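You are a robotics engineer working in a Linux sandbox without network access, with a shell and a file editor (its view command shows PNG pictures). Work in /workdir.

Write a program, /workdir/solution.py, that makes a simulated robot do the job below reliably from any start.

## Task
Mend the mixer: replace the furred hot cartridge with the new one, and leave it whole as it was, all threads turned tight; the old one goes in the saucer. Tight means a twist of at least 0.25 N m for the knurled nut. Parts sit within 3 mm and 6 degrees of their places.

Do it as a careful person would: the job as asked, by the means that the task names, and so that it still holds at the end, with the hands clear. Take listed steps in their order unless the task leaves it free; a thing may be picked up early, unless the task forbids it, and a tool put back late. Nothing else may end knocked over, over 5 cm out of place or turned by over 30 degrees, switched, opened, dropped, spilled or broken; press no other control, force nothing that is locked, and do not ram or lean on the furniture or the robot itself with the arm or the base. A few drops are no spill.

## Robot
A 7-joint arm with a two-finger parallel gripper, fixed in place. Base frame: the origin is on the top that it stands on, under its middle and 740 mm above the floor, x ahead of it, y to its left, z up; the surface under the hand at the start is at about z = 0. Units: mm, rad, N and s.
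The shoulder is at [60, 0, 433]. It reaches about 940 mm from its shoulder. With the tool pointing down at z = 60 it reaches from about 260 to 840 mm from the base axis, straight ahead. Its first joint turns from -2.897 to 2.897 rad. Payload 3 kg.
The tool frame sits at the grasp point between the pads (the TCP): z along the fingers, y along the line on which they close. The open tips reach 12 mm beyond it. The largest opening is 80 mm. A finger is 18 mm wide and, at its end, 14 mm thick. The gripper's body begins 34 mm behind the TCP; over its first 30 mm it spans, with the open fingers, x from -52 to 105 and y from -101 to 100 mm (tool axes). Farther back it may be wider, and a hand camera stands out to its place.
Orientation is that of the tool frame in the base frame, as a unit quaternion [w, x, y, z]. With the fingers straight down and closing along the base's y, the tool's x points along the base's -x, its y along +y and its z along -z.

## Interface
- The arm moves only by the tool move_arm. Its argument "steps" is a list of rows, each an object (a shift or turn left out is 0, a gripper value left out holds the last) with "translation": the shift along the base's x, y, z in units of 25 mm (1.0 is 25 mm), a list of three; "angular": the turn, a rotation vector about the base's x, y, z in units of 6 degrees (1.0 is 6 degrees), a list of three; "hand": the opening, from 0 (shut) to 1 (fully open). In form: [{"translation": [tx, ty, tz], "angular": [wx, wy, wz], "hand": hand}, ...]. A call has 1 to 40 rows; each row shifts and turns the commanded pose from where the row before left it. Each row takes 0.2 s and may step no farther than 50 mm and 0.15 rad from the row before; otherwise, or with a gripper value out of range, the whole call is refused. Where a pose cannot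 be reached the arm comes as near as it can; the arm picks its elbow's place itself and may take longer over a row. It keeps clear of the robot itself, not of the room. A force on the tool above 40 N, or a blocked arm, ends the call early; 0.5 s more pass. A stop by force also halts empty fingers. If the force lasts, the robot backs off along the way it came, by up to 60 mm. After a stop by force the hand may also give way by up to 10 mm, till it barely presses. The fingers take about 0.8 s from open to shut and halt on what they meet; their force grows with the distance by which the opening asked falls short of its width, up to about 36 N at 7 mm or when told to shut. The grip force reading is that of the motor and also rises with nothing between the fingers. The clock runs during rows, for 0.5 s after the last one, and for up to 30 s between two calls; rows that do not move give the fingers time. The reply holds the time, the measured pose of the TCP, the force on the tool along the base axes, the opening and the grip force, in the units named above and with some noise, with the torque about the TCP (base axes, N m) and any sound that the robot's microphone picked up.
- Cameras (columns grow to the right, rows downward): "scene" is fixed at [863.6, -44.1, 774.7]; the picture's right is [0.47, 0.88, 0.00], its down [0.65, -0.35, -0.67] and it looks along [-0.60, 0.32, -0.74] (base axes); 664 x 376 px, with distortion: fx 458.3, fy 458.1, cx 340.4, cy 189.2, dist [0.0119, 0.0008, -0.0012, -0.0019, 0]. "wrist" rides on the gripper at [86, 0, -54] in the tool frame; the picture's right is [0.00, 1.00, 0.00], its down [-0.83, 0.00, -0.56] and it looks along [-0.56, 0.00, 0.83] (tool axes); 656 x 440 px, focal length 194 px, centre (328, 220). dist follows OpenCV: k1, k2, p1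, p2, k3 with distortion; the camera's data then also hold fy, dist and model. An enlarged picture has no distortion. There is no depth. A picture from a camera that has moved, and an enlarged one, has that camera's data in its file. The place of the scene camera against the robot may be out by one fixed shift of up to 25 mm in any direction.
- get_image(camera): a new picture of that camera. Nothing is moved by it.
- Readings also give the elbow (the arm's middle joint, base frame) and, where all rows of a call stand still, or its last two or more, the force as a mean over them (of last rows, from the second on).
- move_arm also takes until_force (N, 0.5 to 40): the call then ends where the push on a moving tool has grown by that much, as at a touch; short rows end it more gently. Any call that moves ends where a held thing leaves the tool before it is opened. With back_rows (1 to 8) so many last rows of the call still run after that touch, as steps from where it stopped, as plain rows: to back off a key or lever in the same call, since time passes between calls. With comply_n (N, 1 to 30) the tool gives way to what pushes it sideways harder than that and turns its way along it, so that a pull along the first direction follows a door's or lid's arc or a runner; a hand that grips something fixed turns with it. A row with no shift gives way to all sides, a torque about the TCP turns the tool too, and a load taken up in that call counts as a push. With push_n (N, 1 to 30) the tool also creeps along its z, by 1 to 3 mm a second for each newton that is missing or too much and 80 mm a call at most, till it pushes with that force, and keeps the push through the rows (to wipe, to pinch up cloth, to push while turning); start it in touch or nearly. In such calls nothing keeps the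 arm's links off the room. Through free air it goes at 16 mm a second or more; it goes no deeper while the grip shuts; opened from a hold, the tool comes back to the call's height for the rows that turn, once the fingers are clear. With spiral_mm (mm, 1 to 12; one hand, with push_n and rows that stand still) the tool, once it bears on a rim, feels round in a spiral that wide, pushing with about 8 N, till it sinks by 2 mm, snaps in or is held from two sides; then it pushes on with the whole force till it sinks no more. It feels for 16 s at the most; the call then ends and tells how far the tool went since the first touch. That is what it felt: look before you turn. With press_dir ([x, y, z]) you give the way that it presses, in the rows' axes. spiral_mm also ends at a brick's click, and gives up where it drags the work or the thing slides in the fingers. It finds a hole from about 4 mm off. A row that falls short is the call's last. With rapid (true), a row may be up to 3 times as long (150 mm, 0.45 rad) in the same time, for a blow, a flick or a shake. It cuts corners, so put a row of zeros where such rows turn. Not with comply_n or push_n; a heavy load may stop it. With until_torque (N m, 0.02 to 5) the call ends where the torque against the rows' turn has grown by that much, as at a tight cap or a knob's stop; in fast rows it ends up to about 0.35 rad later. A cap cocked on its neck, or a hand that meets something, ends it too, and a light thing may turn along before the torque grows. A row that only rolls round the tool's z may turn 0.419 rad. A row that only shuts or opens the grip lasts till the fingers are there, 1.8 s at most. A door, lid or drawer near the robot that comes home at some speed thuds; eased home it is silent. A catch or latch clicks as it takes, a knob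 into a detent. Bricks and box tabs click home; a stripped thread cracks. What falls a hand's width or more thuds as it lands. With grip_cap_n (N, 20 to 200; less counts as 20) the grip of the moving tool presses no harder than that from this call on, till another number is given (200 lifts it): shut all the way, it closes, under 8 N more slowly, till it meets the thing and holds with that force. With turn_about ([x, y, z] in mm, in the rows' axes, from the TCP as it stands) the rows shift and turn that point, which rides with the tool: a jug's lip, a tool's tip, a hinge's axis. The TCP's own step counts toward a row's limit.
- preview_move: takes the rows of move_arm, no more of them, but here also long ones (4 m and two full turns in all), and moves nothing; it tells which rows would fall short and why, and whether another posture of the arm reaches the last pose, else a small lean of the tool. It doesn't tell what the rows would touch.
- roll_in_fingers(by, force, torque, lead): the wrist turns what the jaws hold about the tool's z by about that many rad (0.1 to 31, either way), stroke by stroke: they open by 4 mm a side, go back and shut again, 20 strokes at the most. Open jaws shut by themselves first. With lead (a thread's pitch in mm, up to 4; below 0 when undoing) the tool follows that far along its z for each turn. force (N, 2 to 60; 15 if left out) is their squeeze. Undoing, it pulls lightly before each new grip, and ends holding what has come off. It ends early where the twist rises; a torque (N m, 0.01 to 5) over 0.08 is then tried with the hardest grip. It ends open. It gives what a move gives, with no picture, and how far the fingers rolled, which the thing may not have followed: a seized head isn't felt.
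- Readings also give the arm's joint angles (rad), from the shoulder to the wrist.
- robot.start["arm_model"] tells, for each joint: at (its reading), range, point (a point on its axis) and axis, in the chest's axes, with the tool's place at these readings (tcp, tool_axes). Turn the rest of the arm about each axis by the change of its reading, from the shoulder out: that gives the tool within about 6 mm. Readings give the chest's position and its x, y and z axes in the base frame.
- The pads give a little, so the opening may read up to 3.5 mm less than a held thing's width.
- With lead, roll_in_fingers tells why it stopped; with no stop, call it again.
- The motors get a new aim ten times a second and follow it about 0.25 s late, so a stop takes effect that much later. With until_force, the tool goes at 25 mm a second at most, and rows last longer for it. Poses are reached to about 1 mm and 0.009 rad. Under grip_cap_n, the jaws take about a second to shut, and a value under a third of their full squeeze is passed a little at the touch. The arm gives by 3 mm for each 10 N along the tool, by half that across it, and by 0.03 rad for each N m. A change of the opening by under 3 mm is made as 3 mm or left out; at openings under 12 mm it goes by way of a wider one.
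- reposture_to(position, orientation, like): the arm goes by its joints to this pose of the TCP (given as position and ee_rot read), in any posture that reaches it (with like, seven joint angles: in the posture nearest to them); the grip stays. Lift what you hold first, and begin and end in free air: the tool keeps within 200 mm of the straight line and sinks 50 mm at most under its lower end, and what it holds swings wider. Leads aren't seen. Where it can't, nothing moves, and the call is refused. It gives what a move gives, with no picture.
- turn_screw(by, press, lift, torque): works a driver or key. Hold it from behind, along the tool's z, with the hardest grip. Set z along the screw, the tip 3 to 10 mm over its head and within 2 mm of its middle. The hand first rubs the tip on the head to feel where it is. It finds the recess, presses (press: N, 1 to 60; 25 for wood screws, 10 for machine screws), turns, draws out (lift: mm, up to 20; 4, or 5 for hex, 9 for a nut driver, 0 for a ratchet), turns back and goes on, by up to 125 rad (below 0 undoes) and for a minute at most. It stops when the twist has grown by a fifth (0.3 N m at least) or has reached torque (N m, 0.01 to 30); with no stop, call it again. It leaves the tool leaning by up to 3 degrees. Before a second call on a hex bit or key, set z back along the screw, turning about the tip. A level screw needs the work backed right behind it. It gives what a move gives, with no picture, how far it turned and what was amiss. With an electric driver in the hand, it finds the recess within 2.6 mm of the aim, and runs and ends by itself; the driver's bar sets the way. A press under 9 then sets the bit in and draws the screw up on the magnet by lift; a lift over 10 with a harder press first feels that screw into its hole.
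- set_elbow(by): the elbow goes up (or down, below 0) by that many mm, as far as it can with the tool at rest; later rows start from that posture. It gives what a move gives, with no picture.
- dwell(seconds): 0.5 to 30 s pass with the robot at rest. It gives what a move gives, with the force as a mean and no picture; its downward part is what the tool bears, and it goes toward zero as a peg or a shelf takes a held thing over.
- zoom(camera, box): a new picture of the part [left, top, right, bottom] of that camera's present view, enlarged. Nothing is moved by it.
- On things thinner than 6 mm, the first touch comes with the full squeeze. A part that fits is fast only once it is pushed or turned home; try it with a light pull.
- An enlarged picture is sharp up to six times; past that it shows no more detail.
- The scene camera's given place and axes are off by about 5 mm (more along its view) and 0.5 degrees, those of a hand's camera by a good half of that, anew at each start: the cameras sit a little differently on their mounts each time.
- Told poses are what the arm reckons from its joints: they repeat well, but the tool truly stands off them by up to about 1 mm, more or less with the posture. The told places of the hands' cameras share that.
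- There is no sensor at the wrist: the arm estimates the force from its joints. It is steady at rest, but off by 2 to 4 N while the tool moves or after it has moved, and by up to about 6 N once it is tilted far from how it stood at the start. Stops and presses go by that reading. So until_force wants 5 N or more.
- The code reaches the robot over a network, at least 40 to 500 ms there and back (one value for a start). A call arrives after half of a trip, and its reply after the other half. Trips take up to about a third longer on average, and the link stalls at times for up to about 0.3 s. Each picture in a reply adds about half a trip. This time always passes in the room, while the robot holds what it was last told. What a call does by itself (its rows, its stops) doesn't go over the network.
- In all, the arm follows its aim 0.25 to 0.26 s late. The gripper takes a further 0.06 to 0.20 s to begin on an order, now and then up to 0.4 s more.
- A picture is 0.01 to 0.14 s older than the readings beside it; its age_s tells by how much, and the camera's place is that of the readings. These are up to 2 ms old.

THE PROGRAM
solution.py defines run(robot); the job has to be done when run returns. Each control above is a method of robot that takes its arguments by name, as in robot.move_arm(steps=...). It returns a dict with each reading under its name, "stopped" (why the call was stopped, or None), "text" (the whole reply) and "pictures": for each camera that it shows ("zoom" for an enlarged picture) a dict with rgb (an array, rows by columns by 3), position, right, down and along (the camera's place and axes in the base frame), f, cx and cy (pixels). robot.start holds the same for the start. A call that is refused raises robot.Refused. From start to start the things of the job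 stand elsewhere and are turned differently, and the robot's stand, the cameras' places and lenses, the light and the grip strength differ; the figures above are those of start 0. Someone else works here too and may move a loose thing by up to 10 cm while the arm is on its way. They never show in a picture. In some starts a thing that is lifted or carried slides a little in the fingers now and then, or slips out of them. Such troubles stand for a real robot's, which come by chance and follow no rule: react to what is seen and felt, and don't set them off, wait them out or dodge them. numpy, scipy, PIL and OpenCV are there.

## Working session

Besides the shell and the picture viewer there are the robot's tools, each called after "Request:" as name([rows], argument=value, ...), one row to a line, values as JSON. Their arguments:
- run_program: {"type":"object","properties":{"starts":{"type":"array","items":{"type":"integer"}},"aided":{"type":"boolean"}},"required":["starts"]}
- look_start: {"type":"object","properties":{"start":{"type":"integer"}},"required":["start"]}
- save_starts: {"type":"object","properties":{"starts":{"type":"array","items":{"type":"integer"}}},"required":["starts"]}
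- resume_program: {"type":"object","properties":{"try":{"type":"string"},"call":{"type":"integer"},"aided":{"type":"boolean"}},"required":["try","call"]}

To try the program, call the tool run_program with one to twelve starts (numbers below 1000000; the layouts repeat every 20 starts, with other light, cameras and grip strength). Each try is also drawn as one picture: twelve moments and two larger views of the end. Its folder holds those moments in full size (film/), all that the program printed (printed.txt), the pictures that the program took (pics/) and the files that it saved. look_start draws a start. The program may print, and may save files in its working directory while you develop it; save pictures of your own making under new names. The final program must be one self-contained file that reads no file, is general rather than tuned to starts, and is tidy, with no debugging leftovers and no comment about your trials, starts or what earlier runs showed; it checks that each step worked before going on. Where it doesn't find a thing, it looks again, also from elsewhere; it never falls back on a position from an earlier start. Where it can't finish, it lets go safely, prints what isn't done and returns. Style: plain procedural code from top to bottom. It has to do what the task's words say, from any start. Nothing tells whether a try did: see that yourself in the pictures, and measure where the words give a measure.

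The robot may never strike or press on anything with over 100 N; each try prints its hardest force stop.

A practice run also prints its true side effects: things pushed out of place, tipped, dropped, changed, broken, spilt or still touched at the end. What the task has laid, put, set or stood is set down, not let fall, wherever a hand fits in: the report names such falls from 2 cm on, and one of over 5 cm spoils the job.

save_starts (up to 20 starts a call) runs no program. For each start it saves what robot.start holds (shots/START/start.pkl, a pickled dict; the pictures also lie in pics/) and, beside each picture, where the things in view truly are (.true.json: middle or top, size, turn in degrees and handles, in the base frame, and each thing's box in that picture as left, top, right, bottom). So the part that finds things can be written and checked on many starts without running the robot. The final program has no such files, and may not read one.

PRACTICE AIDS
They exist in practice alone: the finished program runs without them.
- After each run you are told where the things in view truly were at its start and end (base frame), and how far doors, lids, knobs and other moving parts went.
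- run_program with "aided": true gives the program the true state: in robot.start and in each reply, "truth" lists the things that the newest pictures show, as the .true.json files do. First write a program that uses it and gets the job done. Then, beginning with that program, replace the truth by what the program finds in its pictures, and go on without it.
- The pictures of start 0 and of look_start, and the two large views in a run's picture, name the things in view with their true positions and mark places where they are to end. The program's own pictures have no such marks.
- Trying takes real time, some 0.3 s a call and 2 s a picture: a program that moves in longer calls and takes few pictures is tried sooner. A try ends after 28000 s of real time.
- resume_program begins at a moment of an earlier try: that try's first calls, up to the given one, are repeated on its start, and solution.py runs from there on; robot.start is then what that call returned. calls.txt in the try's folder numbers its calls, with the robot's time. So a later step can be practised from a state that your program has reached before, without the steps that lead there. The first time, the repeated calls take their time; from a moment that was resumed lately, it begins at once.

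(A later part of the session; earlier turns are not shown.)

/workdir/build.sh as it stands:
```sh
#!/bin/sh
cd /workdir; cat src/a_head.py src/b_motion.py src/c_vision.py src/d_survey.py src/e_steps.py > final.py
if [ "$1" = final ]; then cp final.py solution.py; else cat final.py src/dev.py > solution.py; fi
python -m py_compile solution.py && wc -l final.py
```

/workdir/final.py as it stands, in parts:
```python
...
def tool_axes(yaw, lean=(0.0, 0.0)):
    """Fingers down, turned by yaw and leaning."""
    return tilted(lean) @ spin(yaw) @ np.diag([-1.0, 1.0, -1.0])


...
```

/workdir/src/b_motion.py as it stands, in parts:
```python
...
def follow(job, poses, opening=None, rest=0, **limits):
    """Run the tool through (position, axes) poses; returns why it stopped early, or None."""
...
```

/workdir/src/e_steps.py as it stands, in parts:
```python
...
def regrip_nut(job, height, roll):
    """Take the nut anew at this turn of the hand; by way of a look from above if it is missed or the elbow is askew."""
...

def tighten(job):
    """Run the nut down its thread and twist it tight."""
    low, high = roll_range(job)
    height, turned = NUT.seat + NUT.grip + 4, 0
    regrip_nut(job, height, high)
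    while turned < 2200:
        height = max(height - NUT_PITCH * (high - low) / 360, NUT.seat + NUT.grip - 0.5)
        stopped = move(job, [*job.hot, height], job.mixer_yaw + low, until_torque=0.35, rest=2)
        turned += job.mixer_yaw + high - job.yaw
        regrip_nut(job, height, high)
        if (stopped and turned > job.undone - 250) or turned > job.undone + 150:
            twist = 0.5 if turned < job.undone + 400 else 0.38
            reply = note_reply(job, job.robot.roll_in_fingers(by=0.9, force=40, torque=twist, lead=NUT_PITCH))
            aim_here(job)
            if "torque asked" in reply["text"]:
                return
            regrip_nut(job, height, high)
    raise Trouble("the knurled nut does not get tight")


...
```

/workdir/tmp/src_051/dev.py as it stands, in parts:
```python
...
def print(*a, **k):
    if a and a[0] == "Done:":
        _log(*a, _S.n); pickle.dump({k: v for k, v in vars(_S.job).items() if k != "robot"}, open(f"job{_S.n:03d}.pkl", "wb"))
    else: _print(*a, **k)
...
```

```bash
cd /workdir; python - <<'EOF'
p='src/e_steps.py'
s=open(p).read()
s=s.replace('''def tighten(job):
    """Run the nut down its thread and twist it tight."""
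''','''def nip_up(job, height, roll):
    """Twist the seated nut on in short jerks with the hardest grip, so that the pads slide over its knurl."""
    for _ in range(3):
        regrip_nut(job, height, roll)
        yaws = job.yaw - np.repeat(np.arange(1, 14) * 2.5, 3)
        job.yaw = yaws[-1]
        follow(job, [(np.array([*job.hot, height]), tool_axes(yaw)) for yaw in yaws])


def tighten(job):
    """Run the nut down its thread till the wrist feels well over the twist that is asked for, then nip it up."""
''')
s=s.replace('''            if "torque asked" in reply["text"]:
                return
''','''            if "torque asked" in reply["text"]:
                nip_up(job, height, high)
                return
''')
open(p,'w').write(s)
EOF
./build.sh final; cp solution.py tmp/final_065.py; cp -r src tmp/src_065; grep -n "def nip_up" -A32 solution.py
```

```text
1467 final.py
1030:def nip_up(job, height, roll):
1031-    """Twist the seated nut on in short jerks with the hardest grip, so that the pads slide over its knurl."""
1032-    for _ in range(3):
1033-        regrip_nut(job, height, roll)
1034-        yaws = job.yaw - np.repeat(np.arange(1, 14) * 2.5, 3)
1035-        job.yaw = yaws[-1]
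1036-        follow(job, [(np.array([*job.hot, height]), tool_axes(yaw)) for yaw in yaws])
1037-
1038-
1039-def tighten(job):
1040-    """Run the nut down its thread till the wrist feels well over the twist that is asked for, then nip it up."""
1041-    low, high = roll_range(job)
1042-    height, turned = NUT.seat + NUT.grip + 4, 0
1043-    regrip_nut(job, height, high)
1044-    while turned < 2200:
1045-        height = max(height - NUT_PITCH * (high - low) / 360, NUT.seat + NUT.grip - 0.5)
1046-        stopped = move(job, [*job.hot, height], job.mixer_yaw + low, until_torque=0.35, rest=2)
1047-        turned += job.mixer_yaw + high - job.yaw
1048-        regrip_nut(job, height, high)
1049-        if (stopped and turned > job.undone - 250) or turned > job.undone + 150:
1050-            twist = 0.5 if turned < job.undone + 400 else 0.38
1051-            reply = note_reply(job, job.robot.roll_in_fingers(by=0.9, force=40, torque=twist, lead=NUT_PITCH))
1052-            aim_here(job)
1053-            if "torque asked" in reply["text"]:
1054-                nip_up(job, height, high)
1055-                return
1056-            regrip_nut(job, height, high)
1057-    raise Trouble("the knurled nut does not get tight")
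1058-
1059-
1060-def take_off(job, part, top):
1061-    """Lift a part off the hot valve, whose top is then at the given height; False if it slips out."""
1062-    for _ in range(3):
```

Request:
run_program(starts=[312,313,314,315,316,317,318,319,320,321,322,323])

```text
start 312: the program ran to its end; ended at 618 s after 380 calls; force stops 0; side effects: none; picture: runs/065_start312/film.png
truly, at the start (base frame, mm): spare mixer tap middle [504.0, 285.0, 124.0], turned 17.0 degrees; new cartridge middle [254.0, 271.0, 34.0], turned 7.0 degrees; chrome shroud middle [439.0, 240.0, 79.0], turned 17.0 degrees; cross head middle [439.0, 240.0, 112.0], turned 17.0 degrees; chrome shroud middle [583.0, 284.0, 79.0], turned 17.0 degrees; cross head middle [583.0, 284.0, 112.0], turned 17.0 degrees; hot index button middle [439.0, 240.0, 129.0], turned 17.0 degrees; cold index button middle [583.0, 284.0, 129.0], turned 17.0 degrees; mixer scrap top [811.0, 268.0, 5.0], turned 18.0 degrees; blue parts tray middle [201.0, 285.0, 5.0], turned 7.0 degrees
truly, at the end (base frame, mm): spare mixer tap middle [503.0, 284.0, 124.0], turned 17.0 degrees; chrome shroud middle [439.0, 239.0, 79.0], turned 17.0 degrees; cross head middle [439.0, 240.0, 112.0], turned 20.0 degrees; chrome shroud middle [582.0, 283.0, 79.0], turned 17.0 degrees; cross head middle [582.0, 283.0, 112.0], turned 17.0 degrees; hot index button middle [439.0, 239.0, 129.0], turned 17.0 degrees; cold index button middle [582.0, 283.0, 129.0], turned 17.0 degrees; furred hot cartridge middle [787.0, 259.0, 35.0], turned 19.0 degrees; mixer scrap top [811.0, 268.0, 5.0], turned 18.0 degrees; blue parts tray middle [201.0, 285.0, 5.0], turned 7.0 degrees; mixer tap leaflet middle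 [518.0, 557.0, 133.0], turned 4.0 degrees
Done: find the mixer
Done: locate the hot valve
Done: find the saucer and the new cartridge
Done: take off the index button
Done: take off the cross head
Done: take off the shroud
Done: unscrew the knurled nut
Done: put the old cartridge in the saucer
Done: fit the new cartridge
Done: screw the knurled nut tight
Done: fit the shroud
Done: fit the cross head
Done: fit the index button
Done: press the index button home

start 313: the program ran to its end; ended at 642 s after 371 calls; force stops 0; side effects: none; picture: runs/065_start313/film.png
truly, at the start (base frame, mm): spare mixer tap middle [248.0, 537.0, 124.0], turned 47.0 degrees; new cartridge middle [-7.0, 366.0, 34.0], turned 45.0 degrees; chrome shroud middle [214.0, 466.0, 79.0], turned 47.0 degrees; cross head middle [214.0, 466.0, 112.0], turned 47.0 degrees; chrome shroud middle [316.0, 576.0, 79.0], turned 47.0 degrees; cross head middle [316.0, 576.0, 112.0], turned 47.0 degrees; hot index button middle [214.0, 466.0, 129.0], turned 47.0 degrees; cold index button middle [316.0, 576.0, 129.0], turned 47.0 degrees; mixer scrap top [419.0, 731.0, 5.0], turned 45.0 degrees; mixer tap leaflet middle [-87.0, 678.0, 133.0], turned 43.0 degrees
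truly, at the end (base frame, mm): spare mixer tap middle [246.0, 536.0, 124.0], turned 47.0 degrees; chrome shroud middle [213.0, 465.0, 79.0], turned 47.0 degrees; cross head middle [213.0, 466.0, 112.0], turned 49.0 degrees; chrome shroud middle [316.0, 574.0, 79.0], turned 47.0 degrees; cross head middle [316.0, 574.0, 112.0], turned 47.0 degrees; hot index button middle [212.0, 466.0, 129.0], turned 47.0 degrees; cold index button middle [315.0, 575.0, 129.0], turned 47.0 degrees; furred hot cartridge middle [403.0, 713.0, 35.0], turned 64.0 degrees; mixer scrap top [419.0, 731.0, 5.0], turned 45.0 degrees; blue parts tray middle [-56.0, 345.0, 5.0], turned 45.0 degrees; mixer tap leaflet middle [-87.0, 678.0, 133.0], turned 43.0 degrees; saucer middle [419.0, 731.0, 12.0], turned 45.0 degrees
Done: find the mixer
Done: locate the hot valve
Done: find the saucer and the new cartridge
Done: take off the index button
Done: take off the cross head
Done: take off the shroud
Done: unscrew the knurled nut
Done: put the old cartridge in the saucer
Done: fit the new cartridge
Done: screw the knurled nut tight
Done: fit the shroud
Done: fit the cross head
Done: fit the index button
Done: press the index button home

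start 314: the program ran to its end; ended at 677 s after 371 calls; force stops 0; side effects: none; picture: runs/065_start314/film.png
truly, at the start (base frame, mm): spare mixer tap middle [512.0, 212.0, 124.0], turned -30.0 degrees; new cartridge middle [228.0, 245.0, 34.0], turned 6.0 degrees; chrome shroud middle [435.0, 228.0, 79.0], turned -30.0 degrees; cross head middle [435.0, 228.0, 112.0], turned -30.0 degrees; chrome shroud middle [566.0, 154.0, 79.0], turned -30.0 degrees; cross head middle [566.0, 154.0, 112.0], turned -30.0 degrees; hot index button middle [435.0, 228.0, 129.0], turned -30.0 degrees; cold index button middle [566.0, 154.0, 129.0], turned -30.0 degrees; mixer scrap top [771.0, 351.0, 5.0], turned -1.0 degrees
truly, at the end (base frame, mm): spare mixer tap middle [512.0, 212.0, 124.0], turned -29.0 degrees; chrome shroud middle [434.0, 228.0, 79.0], turned -30.0 degrees; cross head middle [434.0, 228.0, 112.0], turned -30.0 degrees; chrome shroud middle [565.0, 154.0, 79.0], turned -29.0 degrees; cross head middle [565.0, 154.0, 112.0], turned -29.0 degrees; hot index button middle [435.0, 228.0, 129.0], turned -30.0 degrees; cold index button middle [565.0, 154.0, 129.0], turned -29.0 degrees; furred hot cartridge middle [750.0, 341.0, 35.0], turned 27.0 degrees; mixer scrap top [771.0, 351.0, 5.0], turned -1.0 degrees; mixer tap leaflet middle [412.0, 558.0, 133.0], turned 0.0 degrees; blue parts tray middle [176.0, 259.0, 5.0], turned 6.0 degrees
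Done: find the mixer
Done: locate the hot valve
Done: find the saucer and the new cartridge
Done: take off the index button
Done: take off the cross head
Done: take off the shroud
Done: unscrew the knurled nut
Done: put the old cartridge in the saucer
Done: fit the new cartridge
Done: screw the knurled nut tight
Done: fit the shroud
Done: fit the cross head
Done: fit the index button
Done: press the index button home

start 315: the program ran to its end; ended at 869 s after 480 calls; force stops 0; side effects: none; picture: runs/065_start315/film.png
truly, at the start (base frame, mm): spare mixer tap middle [379.0, 324.0, 124.0], turned -37.0 degrees; new cartridge middle [94.0, 305.0, 34.0], turned 7.0 degrees; chrome shroud middle [304.0, 349.0, 79.0], turned -37.0 degrees; cross head middle [304.0, 349.0, 112.0], turned -37.0 degrees; chrome shroud middle [425.0, 260.0, 79.0], turned -37.0 degrees; cross head middle [425.0, 260.0, 112.0], turned -37.0 degrees; hot index button middle [304.0, 349.0, 129.0], turned -37.0 degrees; cold index button middle [425.0, 260.0, 129.0], turned -37.0 degrees; mixer scrap top [624.0, 297.0, 5.0], turned 10.0 degrees; mixer tap leaflet middle [321.0, 603.0, 133.0], turned 5.0 degrees; blue parts tray middle [42.0, 319.0, 5.0], turned 7.0 degrees
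truly, at the end (base frame, mm): spare mixer tap middle [377.0, 323.0, 124.0], turned -36.0 degrees; chrome shroud middle [303.0, 348.0, 79.0], turned -36.0 degrees; cross head middle [303.0, 348.0, 112.0], turned -33.0 degrees; chrome shroud middle [424.0, 260.0, 79.0], turned -36.0 degrees; cross head middle [424.0, 260.0, 112.0], turned -36.0 degrees; hot index button middle [303.0, 348.0, 129.0], turned -46.0 degrees; cold index button middle [424.0, 260.0, 129.0], turned -36.0 degrees; furred hot cartridge middle [629.0, 300.0, 35.0], turned 34.0 degrees; mixer scrap top [624.0, 297.0, 5.0], turned 10.0 degrees; mixer tap leaflet middle [321.0, 603.0, 133.0], turned 5.0 degrees; blue parts tray middle [42.0, 319.0, 5.0], turned 7.0 degrees; saucer middle [624.0, 297.0, 12.0], turned 10.0 degrees
Done: find the mixer
Done: locate the hot valve
Done: find the saucer and the new cartridge
Done: take off the index button
Done: take off the cross head
Done: take off the shroud
Done: unscrew the knurled nut
Done: put the old cartridge in the saucer
Done: fit the new cartridge
Done: screw the knurled nut tight
Done: fit the shroud
Done: fit the cross head
Done: fit the index button
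Done: press the index button home

start 316: the program ran to its end; ended at 734 s after 398 calls; force stops 0; side effects: none; picture: runs/065_start316/film.png
truly, at the start (base frame, mm): spare mixer tap middle [569.0, 220.0, 124.0], turned 23.0 degrees; new cartridge middle [289.0, 251.0, 34.0], turned 12.0 degrees; chrome shroud middle [510.0, 169.0, 79.0], turned 23.0 degrees; cross head middle [510.0, 169.0, 112.0], turned 23.0 degrees; chrome shroud middle [648.0, 227.0, 79.0], turned 23.0 degrees; cross head middle [648.0, 227.0, 112.0], turned 23.0 degrees; hot index button middle [510.0, 169.0, 129.0], turned 23.0 degrees; cold index button middle [648.0, 227.0, 129.0], turned 23.0 degrees; mixer scrap top [803.0, 216.0, 5.0], turned 0.0 degrees; mixer tap leaflet middle [644.0, 489.0, 133.0], turned -5.0 degrees; blue parts tray middle [236.0, 260.0, 5.0], turned 12.0 degrees
truly, at the end (base frame, mm): spare mixer tap middle [568.0, 220.0, 124.0], turned 23.0 degrees; chrome shroud middle [509.0, 169.0, 79.0], turned 23.0 degrees; cross head middle [508.0, 169.0, 112.0], turned 20.0 degrees; chrome shroud middle [647.0, 227.0, 79.0], turned 23.0 degrees; cross head middle [647.0, 227.0, 112.0], turned 23.0 degrees; hot index button middle [509.0, 169.0, 129.0], turned 24.0 degrees; cold index button middle [647.0, 227.0, 129.0], turned 23.0 degrees; furred hot cartridge middle [781.0, 206.0, 35.0], turned 42.0 degrees; mixer scrap top [803.0, 216.0, 5.0], turned 0.0 degrees; mixer tap leaflet middle [644.0, 489.0, 133.0], turned -5.0 degrees; blue parts tray middle [236.0, 260.0, 5.0], turned 12.0 degrees; saucer middle [803.0, 216.0, 12.0], turned 0.0 degrees
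Done: find the mixer
Done: locate the hot valve
Done: find the saucer and the new cartridge
Done: take off the index button
Done: take off the cross head
Done: take off the shroud
Done: unscrew the knurled nut
Done: put the old cartridge in the saucer
Done: fit the new cartridge
Done: screw the knurled nut tight
Done: fit the shroud
Done: fit the cross head
Done: fit the index button
Done: press the index button home

start 317: the program ran to its end; ended at 686 s after 377 calls; force stops 0; side effects: none; picture: runs/065_start317/film.png
truly, at the start (base frame, mm): spare mixer tap middle [497.0, 313.0, 124.0], turned -8.0 degrees; new cartridge middle [210.0, 279.0, 34.0], turned -5.0 degrees; chrome shroud middle [419.0, 300.0, 79.0], turned -8.0 degrees; cross head middle [419.0, 300.0, 112.0], turned -8.0 degrees; chrome shroud middle [567.0, 278.0, 79.0], turned -8.0 degrees; cross head middle [567.0, 278.0, 112.0], turned -8.0 degrees; hot index button middle [419.0, 300.0, 129.0], turned -8.0 degrees; cold index button middle [567.0, 278.0, 129.0], turned -8.0 degrees; mixer scrap top [755.0, 320.0, 5.0], turned 32.0 degrees; blue parts tray middle [162.0, 303.0, 5.0], turned -5.0 degrees; mixer tap leaflet middle [432.0, 595.0, 133.0], turned 6.0 degrees
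truly, at the end (base frame, mm): spare mixer tap middle [495.0, 311.0, 124.0], turned -7.0 degrees; chrome shroud middle [417.0, 297.0, 79.0], turned -8.0 degrees; cross head middle [418.0, 297.0, 112.0], turned -7.0 degrees; chrome shroud middle [566.0, 278.0, 79.0], turned -7.0 degrees; cross head middle [566.0, 278.0, 112.0], turned -7.0 degrees; hot index button middle [418.0, 297.0, 129.0], turned -8.0 degrees; cold index button middle [567.0, 278.0, 129.0], turned -7.0 degrees; furred hot cartridge middle [741.0, 313.0, 35.0], turned 24.0 degrees; mixer scrap top [755.0, 320.0, 5.0], turned 32.0 degrees; mixer tap leaflet middle [432.0, 595.0, 133.0], turned 6.0 degrees; blue parts tray middle [162.0, 303.0, 5.0], turned -5.0 degrees; saucer middle [755.0, 320.0, 12.0], turned 32.0 degrees
Done: find the mixer
Done: locate the hot valve
Done: find the saucer and the new cartridge
Done: take off the index button
Done: take off the cross head
Done: take off the shroud
Done: unscrew the knurled nut
Done: put the old cartridge in the saucer
Done: fit the new cartridge
Done: screw the knurled nut tight
Done: fit the shroud
Done: fit the cross head
Done: fit the index button
Done: press the index button home

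start 318: the program ran to its end; ended at 733 s after 405 calls; force stops 0; side effects: none; picture: runs/065_start318/film.png
truly, at the start (base frame, mm): spare mixer tap middle [364.0, 224.0, 124.0], turned -45.0 degrees; new cartridge middle [79.0, 317.0, 34.0], turned 12.0 degrees; chrome shroud middle [295.0, 261.0, 79.0], turned -45.0 degrees; cross head middle [295.0, 261.0, 112.0], turned -45.0 degrees; chrome shroud middle [400.0, 154.0, 79.0], turned -45.0 degrees; cross head middle [400.0, 154.0, 112.0], turned -45.0 degrees; hot index button middle [295.0, 261.0, 129.0], turned -45.0 degrees; cold index button middle [400.0, 154.0, 129.0], turned -45.0 degrees; mixer scrap top [648.0, 334.0, 5.0], turned -24.0 degrees; saucer middle [648.0, 334.0, 12.0], turned -24.0 degrees; mixer tap leaflet middle [422.0, 602.0, 133.0], turned -2.0 degrees
truly, at the end (base frame, mm): spare mixer tap middle [364.0, 224.0, 124.0], turned -45.0 degrees; chrome shroud middle [294.0, 262.0, 79.0], turned -45.0 degrees; cross head middle [294.0, 261.0, 112.0], turned -43.0 degrees; chrome shroud middle [399.0, 155.0, 79.0], turned -45.0 degrees; cross head middle [399.0, 155.0, 112.0], turned -45.0 degrees; hot index button middle [294.0, 261.0, 129.0], turned -45.0 degrees; cold index button middle [400.0, 154.0, 129.0], turned -45.0 degrees; furred hot cartridge middle [655.0, 336.0, 35.0], turned 30.0 degrees; mixer scrap top [648.0, 334.0, 5.0], turned -24.0 degrees; blue parts tray middle [26.0, 326.0, 5.0], turned 12.0 degrees; mixer tap leaflet middle [422.0, 602.0, 133.0], turned -2.0 degrees
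Done: find the mixer
Done: locate the hot valve
Done: find the saucer and the new cartridge
Done: take off the index button
Done: take off the cross head
Done: take off the shroud
Done: unscrew the knurled nut
Done: put the old cartridge in the saucer
Done: fit the new cartridge
Done: screw the knurled nut tight
Done: fit the shroud
Done: fit the cross head
Done: fit the index button
Done: press the index button home

start 319: the program ran to its end; ended at 621 s after 370 calls; force stops 0; side effects: none; picture: runs/065_start319/film.png
truly, at the start (base frame, mm): spare mixer tap middle [421.0, 199.0, 124.0], turned -15.0 degrees; new cartridge middle [118.0, 270.0, 34.0], turned -4.0 degrees; chrome shroud middle [342.0, 195.0, 79.0], turned -15.0 degrees; cross head middle [342.0, 195.0, 112.0], turned -15.0 degrees; chrome shroud middle [487.0, 156.0, 79.0], turned -15.0 degrees; cross head middle [487.0, 156.0, 112.0], turned -15.0 degrees; hot index button middle [342.0, 195.0, 129.0], turned -15.0 degrees; cold index button middle [487.0, 156.0, 129.0], turned -15.0 degrees; mixer scrap top [658.0, 240.0, 5.0], turned -3.0 degrees; mixer tap leaflet middle [471.0, 509.0, 133.0], turned 11.0 degrees; saucer middle [658.0, 240.0, 12.0], turned -3.0 degrees
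truly, at the end (base frame, mm): spare mixer tap middle [420.0, 198.0, 124.0], turned -14.0 degrees; chrome shroud middle [341.0, 195.0, 79.0], turned -9.0 degrees; cross head middle [341.0, 194.0, 112.0], turned -11.0 degrees; chrome shroud middle [486.0, 157.0, 79.0], turned -14.0 degrees; cross head middle [486.0, 157.0, 112.0], turned -14.0 degrees; hot index button middle [341.0, 194.0, 129.0], turned -14.0 degrees; cold index button middle [486.0, 156.0, 129.0], turned -14.0 degrees; furred hot cartridge middle [654.0, 242.0, 35.0], turned 26.0 degrees; mixer scrap top [658.0, 240.0, 5.0], turned -3.0 degrees; mixer tap leaflet middle [471.0, 509.0, 133.0], turned 11.0 degrees; blue parts tray middle [69.0, 293.0, 5.0], turned -4.0 degrees; saucer middle [658.0, 240.0, 12.0], turned -3.0 degrees
Done: find the mixer
Done: locate the hot valve
Done: find the saucer and the new cartridge
Done: take off the index button
Done: take off the cross head
Done: take off the shroud
Done: unscrew the knurled nut
Done: put the old cartridge in the saucer
Done: fit the new cartridge
Done: screw the knurled nut tight
Done: fit the shroud
Done: fit the cross head
Done: fit the index button
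Done: press the index button home

start 320: the program ran to its end; ended at 690 s after 392 calls; force stops 0; side effects: none; picture: runs/065_start320/film.png
truly, at the start (base frame, mm): spare mixer tap middle [376.0, 273.0, 124.0], turned -30.0 degrees; new cartridge middle [113.0, 259.0, 34.0], turned 0.0 degrees; chrome shroud middle [299.0, 290.0, 79.0], turned -30.0 degrees; cross head middle [299.0, 290.0, 112.0], turned -30.0 degrees; chrome shroud middle [429.0, 215.0, 79.0], turned -30.0 degrees; cross head middle [429.0, 215.0, 112.0], turned -30.0 degrees; hot index button middle [299.0, 290.0, 129.0], turned -30.0 degrees; cold index button middle [429.0, 215.0, 129.0], turned -30.0 degrees; mixer scrap top [622.0, 277.0, 5.0], turned -2.0 degrees; mixer tap leaflet middle [302.0, 542.0, 133.0], turned 2.0 degrees; blue parts tray middle [63.0, 279.0, 5.0], turned 0.0 degrees
truly, at the end (base frame, mm): spare mixer tap middle [374.0, 272.0, 124.0], turned -29.0 degrees; chrome shroud middle [296.0, 288.0, 79.0], turned -29.0 degrees; cross head middle [297.0, 287.0, 112.0], turned -31.0 degrees; chrome shroud middle [428.0, 215.0, 79.0], turned -29.0 degrees; cross head middle [428.0, 215.0, 112.0], turned -29.0 degrees; hot index button middle [296.0, 287.0, 129.0], turned -29.0 degrees; cold index button middle [428.0, 215.0, 129.0], turned -29.0 degrees; furred hot cartridge middle [624.0, 281.0, 35.0], turned 26.0 degrees; mixer scrap top [622.0, 277.0, 5.0], turned -2.0 degrees; mixer tap leaflet middle [302.0, 542.0, 133.0], turned 2.0 degrees; blue parts tray middle [63.0, 279.0, 5.0], turned 0.0 degrees; saucer middle [622.0, 277.0, 12.0], turned -2.0 degrees
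Done: find the mixer
Done: locate the hot valve
Done: find the saucer and the new cartridge
Done: take off the index button
Done: take off the cross head
Done: take off the shroud
Done: unscrew the knurled nut
Done: put the old cartridge in the saucer
Done: fit the new cartridge
Done: screw the knurled nut tight
Done: fit the shroud
Done: fit the cross head
Done: fit the index button
Done: press the index button home

start 321: the program ran to its end; ended at 625 s after 370 calls; force stops 0; side effects: none; picture: runs/065_start321/film.png
truly, at the start (base frame, mm): spare mixer tap middle [236.0, 476.0, 124.0], turned 76.0 degrees; chrome shroud middle [240.0, 398.0, 79.0], turned 76.0 degrees; cross head middle [240.0, 398.0, 112.0], turned 76.0 degrees; chrome shroud middle [278.0, 543.0, 79.0], turned 76.0 degrees; cross head middle [278.0, 543.0, 112.0], turned 76.0 degrees; hot index button middle [240.0, 398.0, 129.0], turned 76.0 degrees; cold index button middle [278.0, 543.0, 129.0], turned 76.0 degrees; mixer scrap top [394.0, 737.0, 5.0], turned 79.0 degrees
truly, at the end (base frame, mm): spare mixer tap middle [235.0, 475.0, 124.0], turned 75.0 degrees; chrome shroud middle [239.0, 396.0, 79.0], turned 79.0 degrees; cross head middle [238.0, 396.0, 112.0], turned 72.0 degrees; chrome shroud middle [278.0, 541.0, 79.0], turned 75.0 degrees; cross head middle [278.0, 541.0, 112.0], turned 75.0 degrees; hot index button middle [238.0, 396.0, 129.0], turned 100.0 degrees; cold index button middle [277.0, 541.0, 129.0], turned 75.0 degrees; furred hot cartridge middle [382.0, 716.0, 35.0], turned 65.0 degrees; mixer scrap top [394.0, 737.0, 5.0], turned 79.0 degrees; blue parts tray middle [-81.0, 334.0, 5.0], turned 48.0 degrees
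Done: find the mixer
Done: locate the hot valve
Done: find the saucer and the new cartridge
Done: take off the index button
Done: take off the cross head
Done: take off the shroud
Done: unscrew the knurled nut
Done: put the old cartridge in the saucer
Done: fit the new cartridge
Done: screw the knurled nut tight
Done: fit the shroud
Done: fit the cross head
Done: fit the index button
Done: press the index button home

start 322: the program ran to its end; ended at 626 s after 370 calls; force stops 0; side effects: none; picture: runs/065_start322/film.png
truly, at the start (base frame, mm): spare mixer tap middle [507.0, 197.0, 124.0], turned -29.0 degrees; new cartridge middle [229.0, 246.0, 34.0], turned 3.0 degrees; chrome shroud middle [430.0, 213.0, 79.0], turned -29.0 degrees; cross head middle [430.0, 213.0, 112.0], turned -29.0 degrees; chrome shroud middle [561.0, 139.0, 79.0], turned -29.0 degrees; cross head middle [561.0, 139.0, 112.0], turned -29.0 degrees; hot index button middle [430.0, 213.0, 129.0], turned -29.0 degrees; cold index button middle [561.0, 139.0, 129.0], turned -29.0 degrees; mixer scrap top [767.0, 264.0, 5.0], turned -1.0 degrees
truly, at the end (base frame, mm): spare mixer tap middle [507.0, 197.0, 124.0], turned -29.0 degrees; chrome shroud middle [431.0, 213.0, 79.0], turned -29.0 degrees; cross head middle [430.0, 213.0, 112.0], turned -32.0 degrees; chrome shroud middle [561.0, 140.0, 79.0], turned -29.0 degrees; cross head middle [561.0, 140.0, 112.0], turned -29.0 degrees; hot index button middle [430.0, 212.0, 129.0], turned -29.0 degrees; cold index button middle [561.0, 140.0, 129.0], turned -29.0 degrees; furred hot cartridge middle [761.0, 265.0, 35.0], turned 21.0 degrees; mixer scrap top [767.0, 264.0, 5.0], turned -1.0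 degrees; blue parts tray middle [178.0, 263.0, 5.0], turned 3.0 degrees; mixer tap leaflet middle [489.0, 550.0, 133.0], turned -2.0 degrees; saucer middle [767.0, 264.0, 12.0], turned -1.0 degrees
Done: find the mixer
Done: locate the hot valve
Done: find the saucer and the new cartridge
Done: take off the index button
Done: take off the cross head
Done: take off the shroud
Done: unscrew the knurled nut
Done: put the old cartridge in the saucer
Done: fit the new cartridge
Done: screw the knurled nut tight
Done: fit the shroud
Done: fit the cross head
Done: fit the index button
Done: press the index button home

start 323: the program ran to its end; ended at 793 s after 398 calls; force stops 0; side effects: none; picture: runs/065_start323/film.png
truly, at the start (base frame, mm): spare mixer tap middle [521.0, 330.0, 124.0], turned -8.0 degrees; new cartridge middle [253.0, 243.0, 34.0], turned -8.0 degrees; chrome shroud middle [443.0, 317.0, 79.0], turned -8.0 degrees; cross head middle [443.0, 317.0, 112.0], turned -8.0 degrees; chrome shroud middle [592.0, 296.0, 79.0], turned -8.0 degrees; cross head middle [592.0, 296.0, 112.0], turned -8.0 degrees; hot index button middle [443.0, 317.0, 129.0], turned -8.0 degrees; cold index button middle [592.0, 296.0, 129.0], turned -8.0 degrees; mixer scrap top [796.0, 353.0, 5.0], turned 10.0 degrees; mixer tap leaflet middle [461.0, 545.0, 133.0], turned 1.0 degrees; blue parts tray middle [206.0, 269.0, 5.0], turned -8.0 degrees
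truly, at the end (base frame, mm): spare mixer tap middle [519.0, 329.0, 124.0], turned -7.0 degrees; chrome shroud middle [442.0, 314.0, 79.0], turned -3.0 degrees; cross head middle [442.0, 314.0, 112.0], turned -10.0 degrees; chrome shroud middle [591.0, 295.0, 79.0], turned -7.0 degrees; cross head middle [591.0, 295.0, 112.0], turned -7.0 degrees; hot index button middle [442.0, 314.0, 129.0], turned -15.0 degrees; cold index button middle [591.0, 295.0, 129.0], turned -7.0 degrees; furred hot cartridge middle [777.0, 337.0, 35.0], turned 25.0 degrees; mixer scrap top [796.0, 353.0, 5.0], turned 10.0 degrees; mixer tap leaflet middle [461.0, 545.0, 133.0], turned 1.0 degrees; blue parts tray middle [206.0, 269.0, 5.0], turned -8.0 degrees
Done: find the mixer
Done: locate the hot valve
Done: find the saucer and the new cartridge
Done: take off the index button
Done: take off the cross head
Done: take off the shroud
Done: unscrew the knurled nut
Done: put the old cartridge in the saucer
Done: fit the new cartridge
Done: screw the knurled nut tight
Done: fit the shroud
Done: fit the cross head
Done: fit the index button
Done: press the index button home
```

```bash
cd /workdir; for d in runs/065_start3*; do echo $d "dwell:" $(grep dwell $d/calls.txt | awk '{print $1"@"$2}') "| roll:" $(grep roll_in $d/calls.txt | awk '{print $1}'); done; n=$(grep roll_in runs/065_start319/calls.txt | awk '{print $1}'); sed -n "$n,$((n+18))p" runs/065_start319/calls.txt
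```

```text
runs/065_start312 dwell: | roll: 293
runs/065_start313 dwell: | roll: 284
runs/065_start314 dwell: | roll: 284
runs/065_start315 dwell: 57@78.8 103@173.4 | roll: 389
runs/065_start316 dwell: 178@317.1 | roll: 311
runs/065_start317 dwell: | roll: 290
runs/065_start318 dwell: | roll: 318
runs/065_start319 dwell: | roll: 283
runs/065_start320 dwell: | roll: 305
runs/065_start321 dwell: | roll: 283
runs/065_start322 dwell: | roll: 283
runs/065_start323 dwell: 217@407.0 | roll: 311
283 489.1 s roll_in_fingers
284 490.1 s move_arm
285 490.8 s move_arm
286 492.5 s move_arm
287 500.8 s move_arm
288 502.2 s move_arm
289 503.8 s move_arm
290 505.4 s move_arm
291 513.8 s move_arm
292 514.7 s move_arm
293 516.4 s move_arm
294 518.0 s move_arm
295 526.4 s move_arm
296 527.4 s move_arm
297 528.7 s move_arm
298 528.8 s preview_move
299 530.4 s move_arm
300 530.4 s zoom
301 531.5 s move_arm
```

View /workdir/runs/065_start315/film.png

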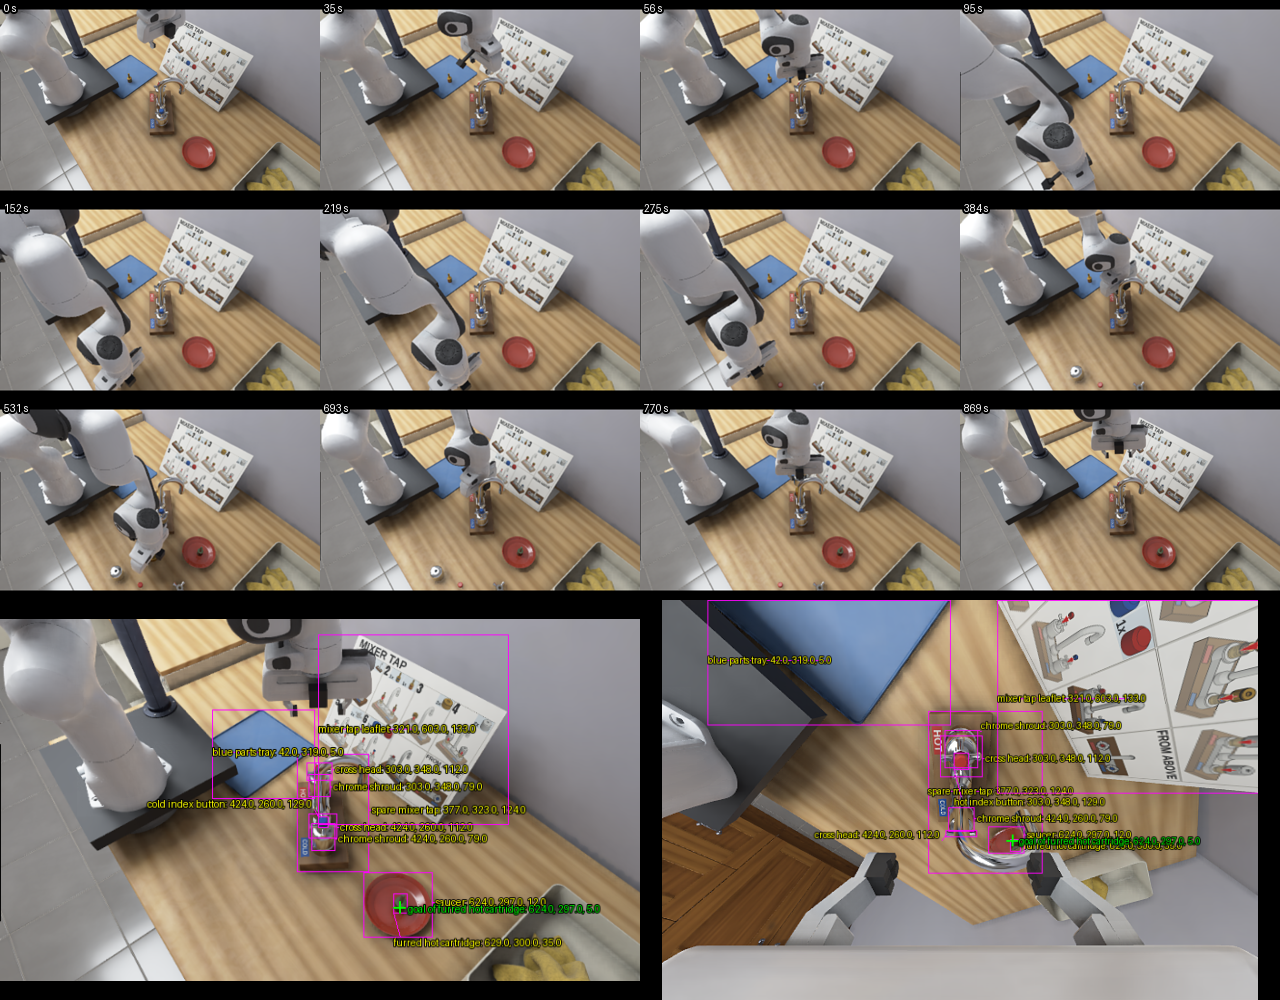

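```bash
cd /workdir; cmp solution.py tmp/final_065.py && cat > solution.py <<'EOF'
import numpy as np
def nut(robot):
    t = robot.get_image(camera="wrist").get("truth", [])
    return int([x["yaw"] for x in t if x["name"] == "knurled nut"][0]), int([x["yaw"] for x in t if x["name"] == "spare mixer tap"][0])
def turn(deg, rate):
    n = max(int(round(abs(deg) / rate)), 1)
    return [{"angular": [0, 0, deg / n / 6]} for _ in range(n)]
def still(robot, n):
    return np.mean([robot.move_arm(steps=[{}])["ft_torque"][2] for _ in range(n)])
def run(robot):
    print("start", robot.start["opening"], nut(robot))
    robot.move_arm(steps=turn(32, 8))
    t0 = still(robot, 20)
    print("grip", robot.move_arm(steps=[{"hand": 0}])["gripper_force"])
    out = []
    for i in range(11):
        robot.move_arm(steps=turn(-3, 3))
        out.append(round(still(robot, 9) - t0, 2))
    robot.move_arm(steps=[{"hand": 0.65}])
    print("static", np.array(out), nut(robot))
    robot.move_arm(steps=turn(33, 8))
    robot.move_arm(steps=[{"hand": 0}])
    r = robot.move_arm(steps=turn(-32, 8), until_torque=0.5)
    print("moving 0.5:", r["stopped"], nut(robot))
    robot.move_arm(steps=[{"hand": 0.65}])
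EOF
```

```text
(no output)
```

Request:
resume_program(try="runs/065_start319", call=296, aided=true)

```text
start 319: the program ran to its end; ended at 635 s after 140 calls; force stops 0; side effects: none; picture: runs/066_start319/film.png
truly, at the start (base frame, mm): spare mixer tap middle [421.0, 199.0, 124.0], turned -15.0 degrees; new cartridge middle [118.0, 270.0, 34.0], turned -4.0 degrees; chrome shroud middle [342.0, 195.0, 79.0], turned -15.0 degrees; cross head middle [342.0, 195.0, 112.0], turned -15.0 degrees; chrome shroud middle [487.0, 156.0, 79.0], turned -15.0 degrees; cross head middle [487.0, 156.0, 112.0], turned -15.0 degrees; hot index button middle [342.0, 195.0, 129.0], turned -15.0 degrees; cold index button middle [487.0, 156.0, 129.0], turned -15.0 degrees; mixer scrap top [658.0, 240.0, 5.0], turned -3.0 degrees; mixer tap leaflet middle [471.0, 509.0, 133.0], turned 11.0 degrees; saucer middle [658.0, 240.0, 12.0], turned -3.0 degrees
truly, at the end (base frame, mm): spare mixer tap middle [420.0, 198.0, 124.0], turned -14.0 degrees; new cartridge middle [341.0, 194.0, 92.0], turned -98.0 degrees; chrome shroud middle [582.0, -75.0, 21.0], turned -3.0 degrees; cross head middle [72.0, 525.0, 12.0], turned 89.0 degrees; chrome shroud middle [486.0, 157.0, 79.0], turned -15.0 degrees; cross head middle [486.0, 157.0, 112.0], turned -15.0 degrees; knurled nut middle [341.0, 194.0, 81.0], turned 6.0 degrees; cold index button middle [486.0, 156.0, 129.0], turned -14.0 degrees; furred hot cartridge middle [654.0, 242.0, 35.0], turned 26.0 degrees; mixer scrap top [658.0, 240.0, 5.0], turned -3.0 degrees; blue parts tray middle [69.0, 293.0, 5.0], turned -4.0 degrees; saucer middle [658.0, 240.0, 12.0], turned -3.0 degrees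; mixer tap leaflet middle [471.0, 509.0, 133.0], turned 11.0 degrees
start 59.4 (6, -14)
grip 38.6
static [-0.33  0.17  0.29  0.15  0.11  0.2   0.04 -0.06 -0.09 -0.23 -0.15] (6, -15)
moving 0.5: stopped in row 3: the torque grew by the amount asked; the commanded pose is now the measured one (6, -14)
```

Request:
resume_program(try="runs/065_start321", call=296, aided=true)

```text
start 321: the program ran to its end; ended at 652 s after 140 calls; force stops 0; side effects: none; picture: runs/067_start321/film.png
truly, at the start (base frame, mm): spare mixer tap middle [236.0, 476.0, 124.0], turned 76.0 degrees; chrome shroud middle [240.0, 398.0, 79.0], turned 76.0 degrees; cross head middle [240.0, 398.0, 112.0], turned 76.0 degrees; chrome shroud middle [278.0, 543.0, 79.0], turned 76.0 degrees; cross head middle [278.0, 543.0, 112.0], turned 76.0 degrees; hot index button middle [240.0, 398.0, 129.0], turned 76.0 degrees; cold index button middle [278.0, 543.0, 129.0], turned 76.0 degrees; mixer scrap top [394.0, 737.0, 5.0], turned 79.0 degrees
truly, at the end (base frame, mm): spare mixer tap middle [235.0, 475.0, 124.0], turned 75.0 degrees; new cartridge middle [238.0, 397.0, 92.0], turned 18.0 degrees; chrome shroud middle [120.0, 443.0, 21.0], turned 7.0 degrees; cross head middle [526.0, 428.0, 12.0], turned 42.0 degrees; chrome shroud middle [278.0, 541.0, 79.0], turned 75.0 degrees; cross head middle [278.0, 541.0, 112.0], turned 75.0 degrees; knurled nut middle [238.0, 397.0, 81.0], turned 91.0 degrees; hot index button middle [361.0, 293.0, 7.0], turned 9.0 degrees; cold index button middle [278.0, 541.0, 129.0], turned 75.0 degrees; furred hot cartridge middle [382.0, 716.0, 35.0], turned 65.0 degrees; mixer scrap top [394.0, 737.0, 5.0],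 turned 79.0 degrees; blue parts tray middle [-81.0, 334.0, 5.0], turned 48.0 degrees; saucer middle [394.0, 737.0, 12.0], turned 79.0 degrees; mixer tap leaflet middle [65.0, 808.0, 133.0], turned 52.0 degrees
start 59.2 (92, 75)
grip 28.8
static [-0.22 -0.26 -0.12  0.32  0.13  0.21  0.14 -0.   -0.2  -0.21 -0.39] (91, 75)
moving 0.5: None (91, 75)
```

Request:
resume_program(try="runs/065_start313", call=297, aided=true)

```text
start 313: the program ran to its end; ended at 672 s after 140 calls; force stops 0; side effects: none; picture: runs/068_start313/film.png
truly, at the start (base frame, mm): spare mixer tap middle [248.0, 537.0, 124.0], turned 47.0 degrees; new cartridge middle [-7.0, 366.0, 34.0], turned 45.0 degrees; chrome shroud middle [214.0, 466.0, 79.0], turned 47.0 degrees; cross head middle [214.0, 466.0, 112.0], turned 47.0 degrees; chrome shroud middle [316.0, 576.0, 79.0], turned 47.0 degrees; cross head middle [316.0, 576.0, 112.0], turned 47.0 degrees; hot index button middle [214.0, 466.0, 129.0], turned 47.0 degrees; cold index button middle [316.0, 576.0, 129.0], turned 47.0 degrees; mixer scrap top [419.0, 731.0, 5.0], turned 45.0 degrees; mixer tap leaflet middle [-87.0, 678.0, 133.0], turned 43.0 degrees
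truly, at the end (base frame, mm): spare mixer tap middle [247.0, 536.0, 124.0], turned 47.0 degrees; new cartridge middle [212.0, 466.0, 92.0], turned -5.0 degrees; chrome shroud middle [454.0, 346.0, 21.0], turned 41.0 degrees; cross head middle [319.0, 361.0, 12.0], turned 99.0 degrees; chrome shroud middle [316.0, 574.0, 79.0], turned 47.0 degrees; cross head middle [316.0, 574.0, 112.0], turned 47.0 degrees; knurled nut middle [212.0, 466.0, 81.0], turned 63.0 degrees; hot index button middle [229.0, 315.0, 7.0], turned 62.0 degrees; cold index button middle [316.0, 574.0, 129.0], turned 47.0 degrees; furred hot cartridge middle [403.0, 713.0, 35.0], turned 64.0 degrees; mixer scrap top [419.0, 731.0, 5.0], turned 45.0 degrees; blue parts tray middle [-56.0, 345.0, 5.0], turned 45.0 degrees; saucer middle [419.0, 731.0, 12.0], turned 45.0 degrees; mixer tap leaflet middle [-87.0, 678.0, 133.0], turned 43.0 degrees
start 59.4 (63, 47)
grip 28.8
static [ 0.13 -0.17 -0.02  0.18  0.36  0.42  0.38  0.35  0.35  0.22  0.06] (63, 47)
moving 0.5: stopped in row 3: the torque grew by the amount asked; the commanded pose is now the measured one (63, 47)
```

Request:
resume_program(try="runs/065_start317", call=303, aided=true)

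```text
start 317: the program ran to its end; ended at 715 s after 140 calls; force stops 0; side effects: none; picture: runs/069_start317/film.png
truly, at the start (base frame, mm): spare mixer tap middle [497.0, 313.0, 124.0], turned -8.0 degrees; new cartridge middle [210.0, 279.0, 34.0], turned -5.0 degrees; chrome shroud middle [419.0, 300.0, 79.0], turned -8.0 degrees; cross head middle [419.0, 300.0, 112.0], turned -8.0 degrees; chrome shroud middle [567.0, 278.0, 79.0], turned -8.0 degrees; cross head middle [567.0, 278.0, 112.0], turned -8.0 degrees; hot index button middle [419.0, 300.0, 129.0], turned -8.0 degrees; cold index button middle [567.0, 278.0, 129.0], turned -8.0 degrees; mixer scrap top [755.0, 320.0, 5.0], turned 32.0 degrees; blue parts tray middle [162.0, 303.0, 5.0], turned -5.0 degrees; mixer tap leaflet middle [432.0, 595.0, 133.0], turned 6.0 degrees
truly, at the end (base frame, mm): spare mixer tap middle [495.0, 311.0, 124.0], turned -7.0 degrees; new cartridge middle [418.0, 297.0, 92.0], turned -89.0 degrees; chrome shroud middle [599.0, -15.0, 21.0], turned -2.0 degrees; cross head middle [434.0, 149.0, 12.0], turned 52.0 degrees; chrome shroud middle [566.0, 278.0, 79.0], turned -7.0 degrees; cross head middle [566.0, 278.0, 112.0], turned -7.0 degrees; knurled nut middle [418.0, 297.0, 81.0], turned 4.0 degrees; hot index button middle [508.0, 30.0, 7.0], turned 3.0 degrees; cold index button middle [567.0, 278.0, 129.0], turned -7.0 degrees; furred hot cartridge middle [741.0, 313.0, 35.0], turned 24.0 degrees; mixer scrap top [755.0, 320.0, 5.0], turned 32.0 degrees; blue parts tray middle [162.0, 303.0, 5.0], turned -5.0 degrees; mixer tap leaflet middle [432.0, 595.0, 133.0], turned 6.0 degrees; saucer middle [755.0, 320.0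, 12.0], turned 32.0 degrees
start 59.2 (5, -7)
grip 34.1
static [-0.03 -0.07 -0.4  -0.17  0.36  0.27  0.21  0.13  0.04  0.02 -0.23] (4, -7)
moving 0.5: stopped in row 3: the torque grew by the amount asked; the commanded pose is now the measured one (4, -7)
```

```bash
cd /workdir; cp solution.py tmp/probe_nut.py; ./build.sh final; cmp solution.py tmp/final_065.py && echo restored
```

```text
1467 final.py
restored
```

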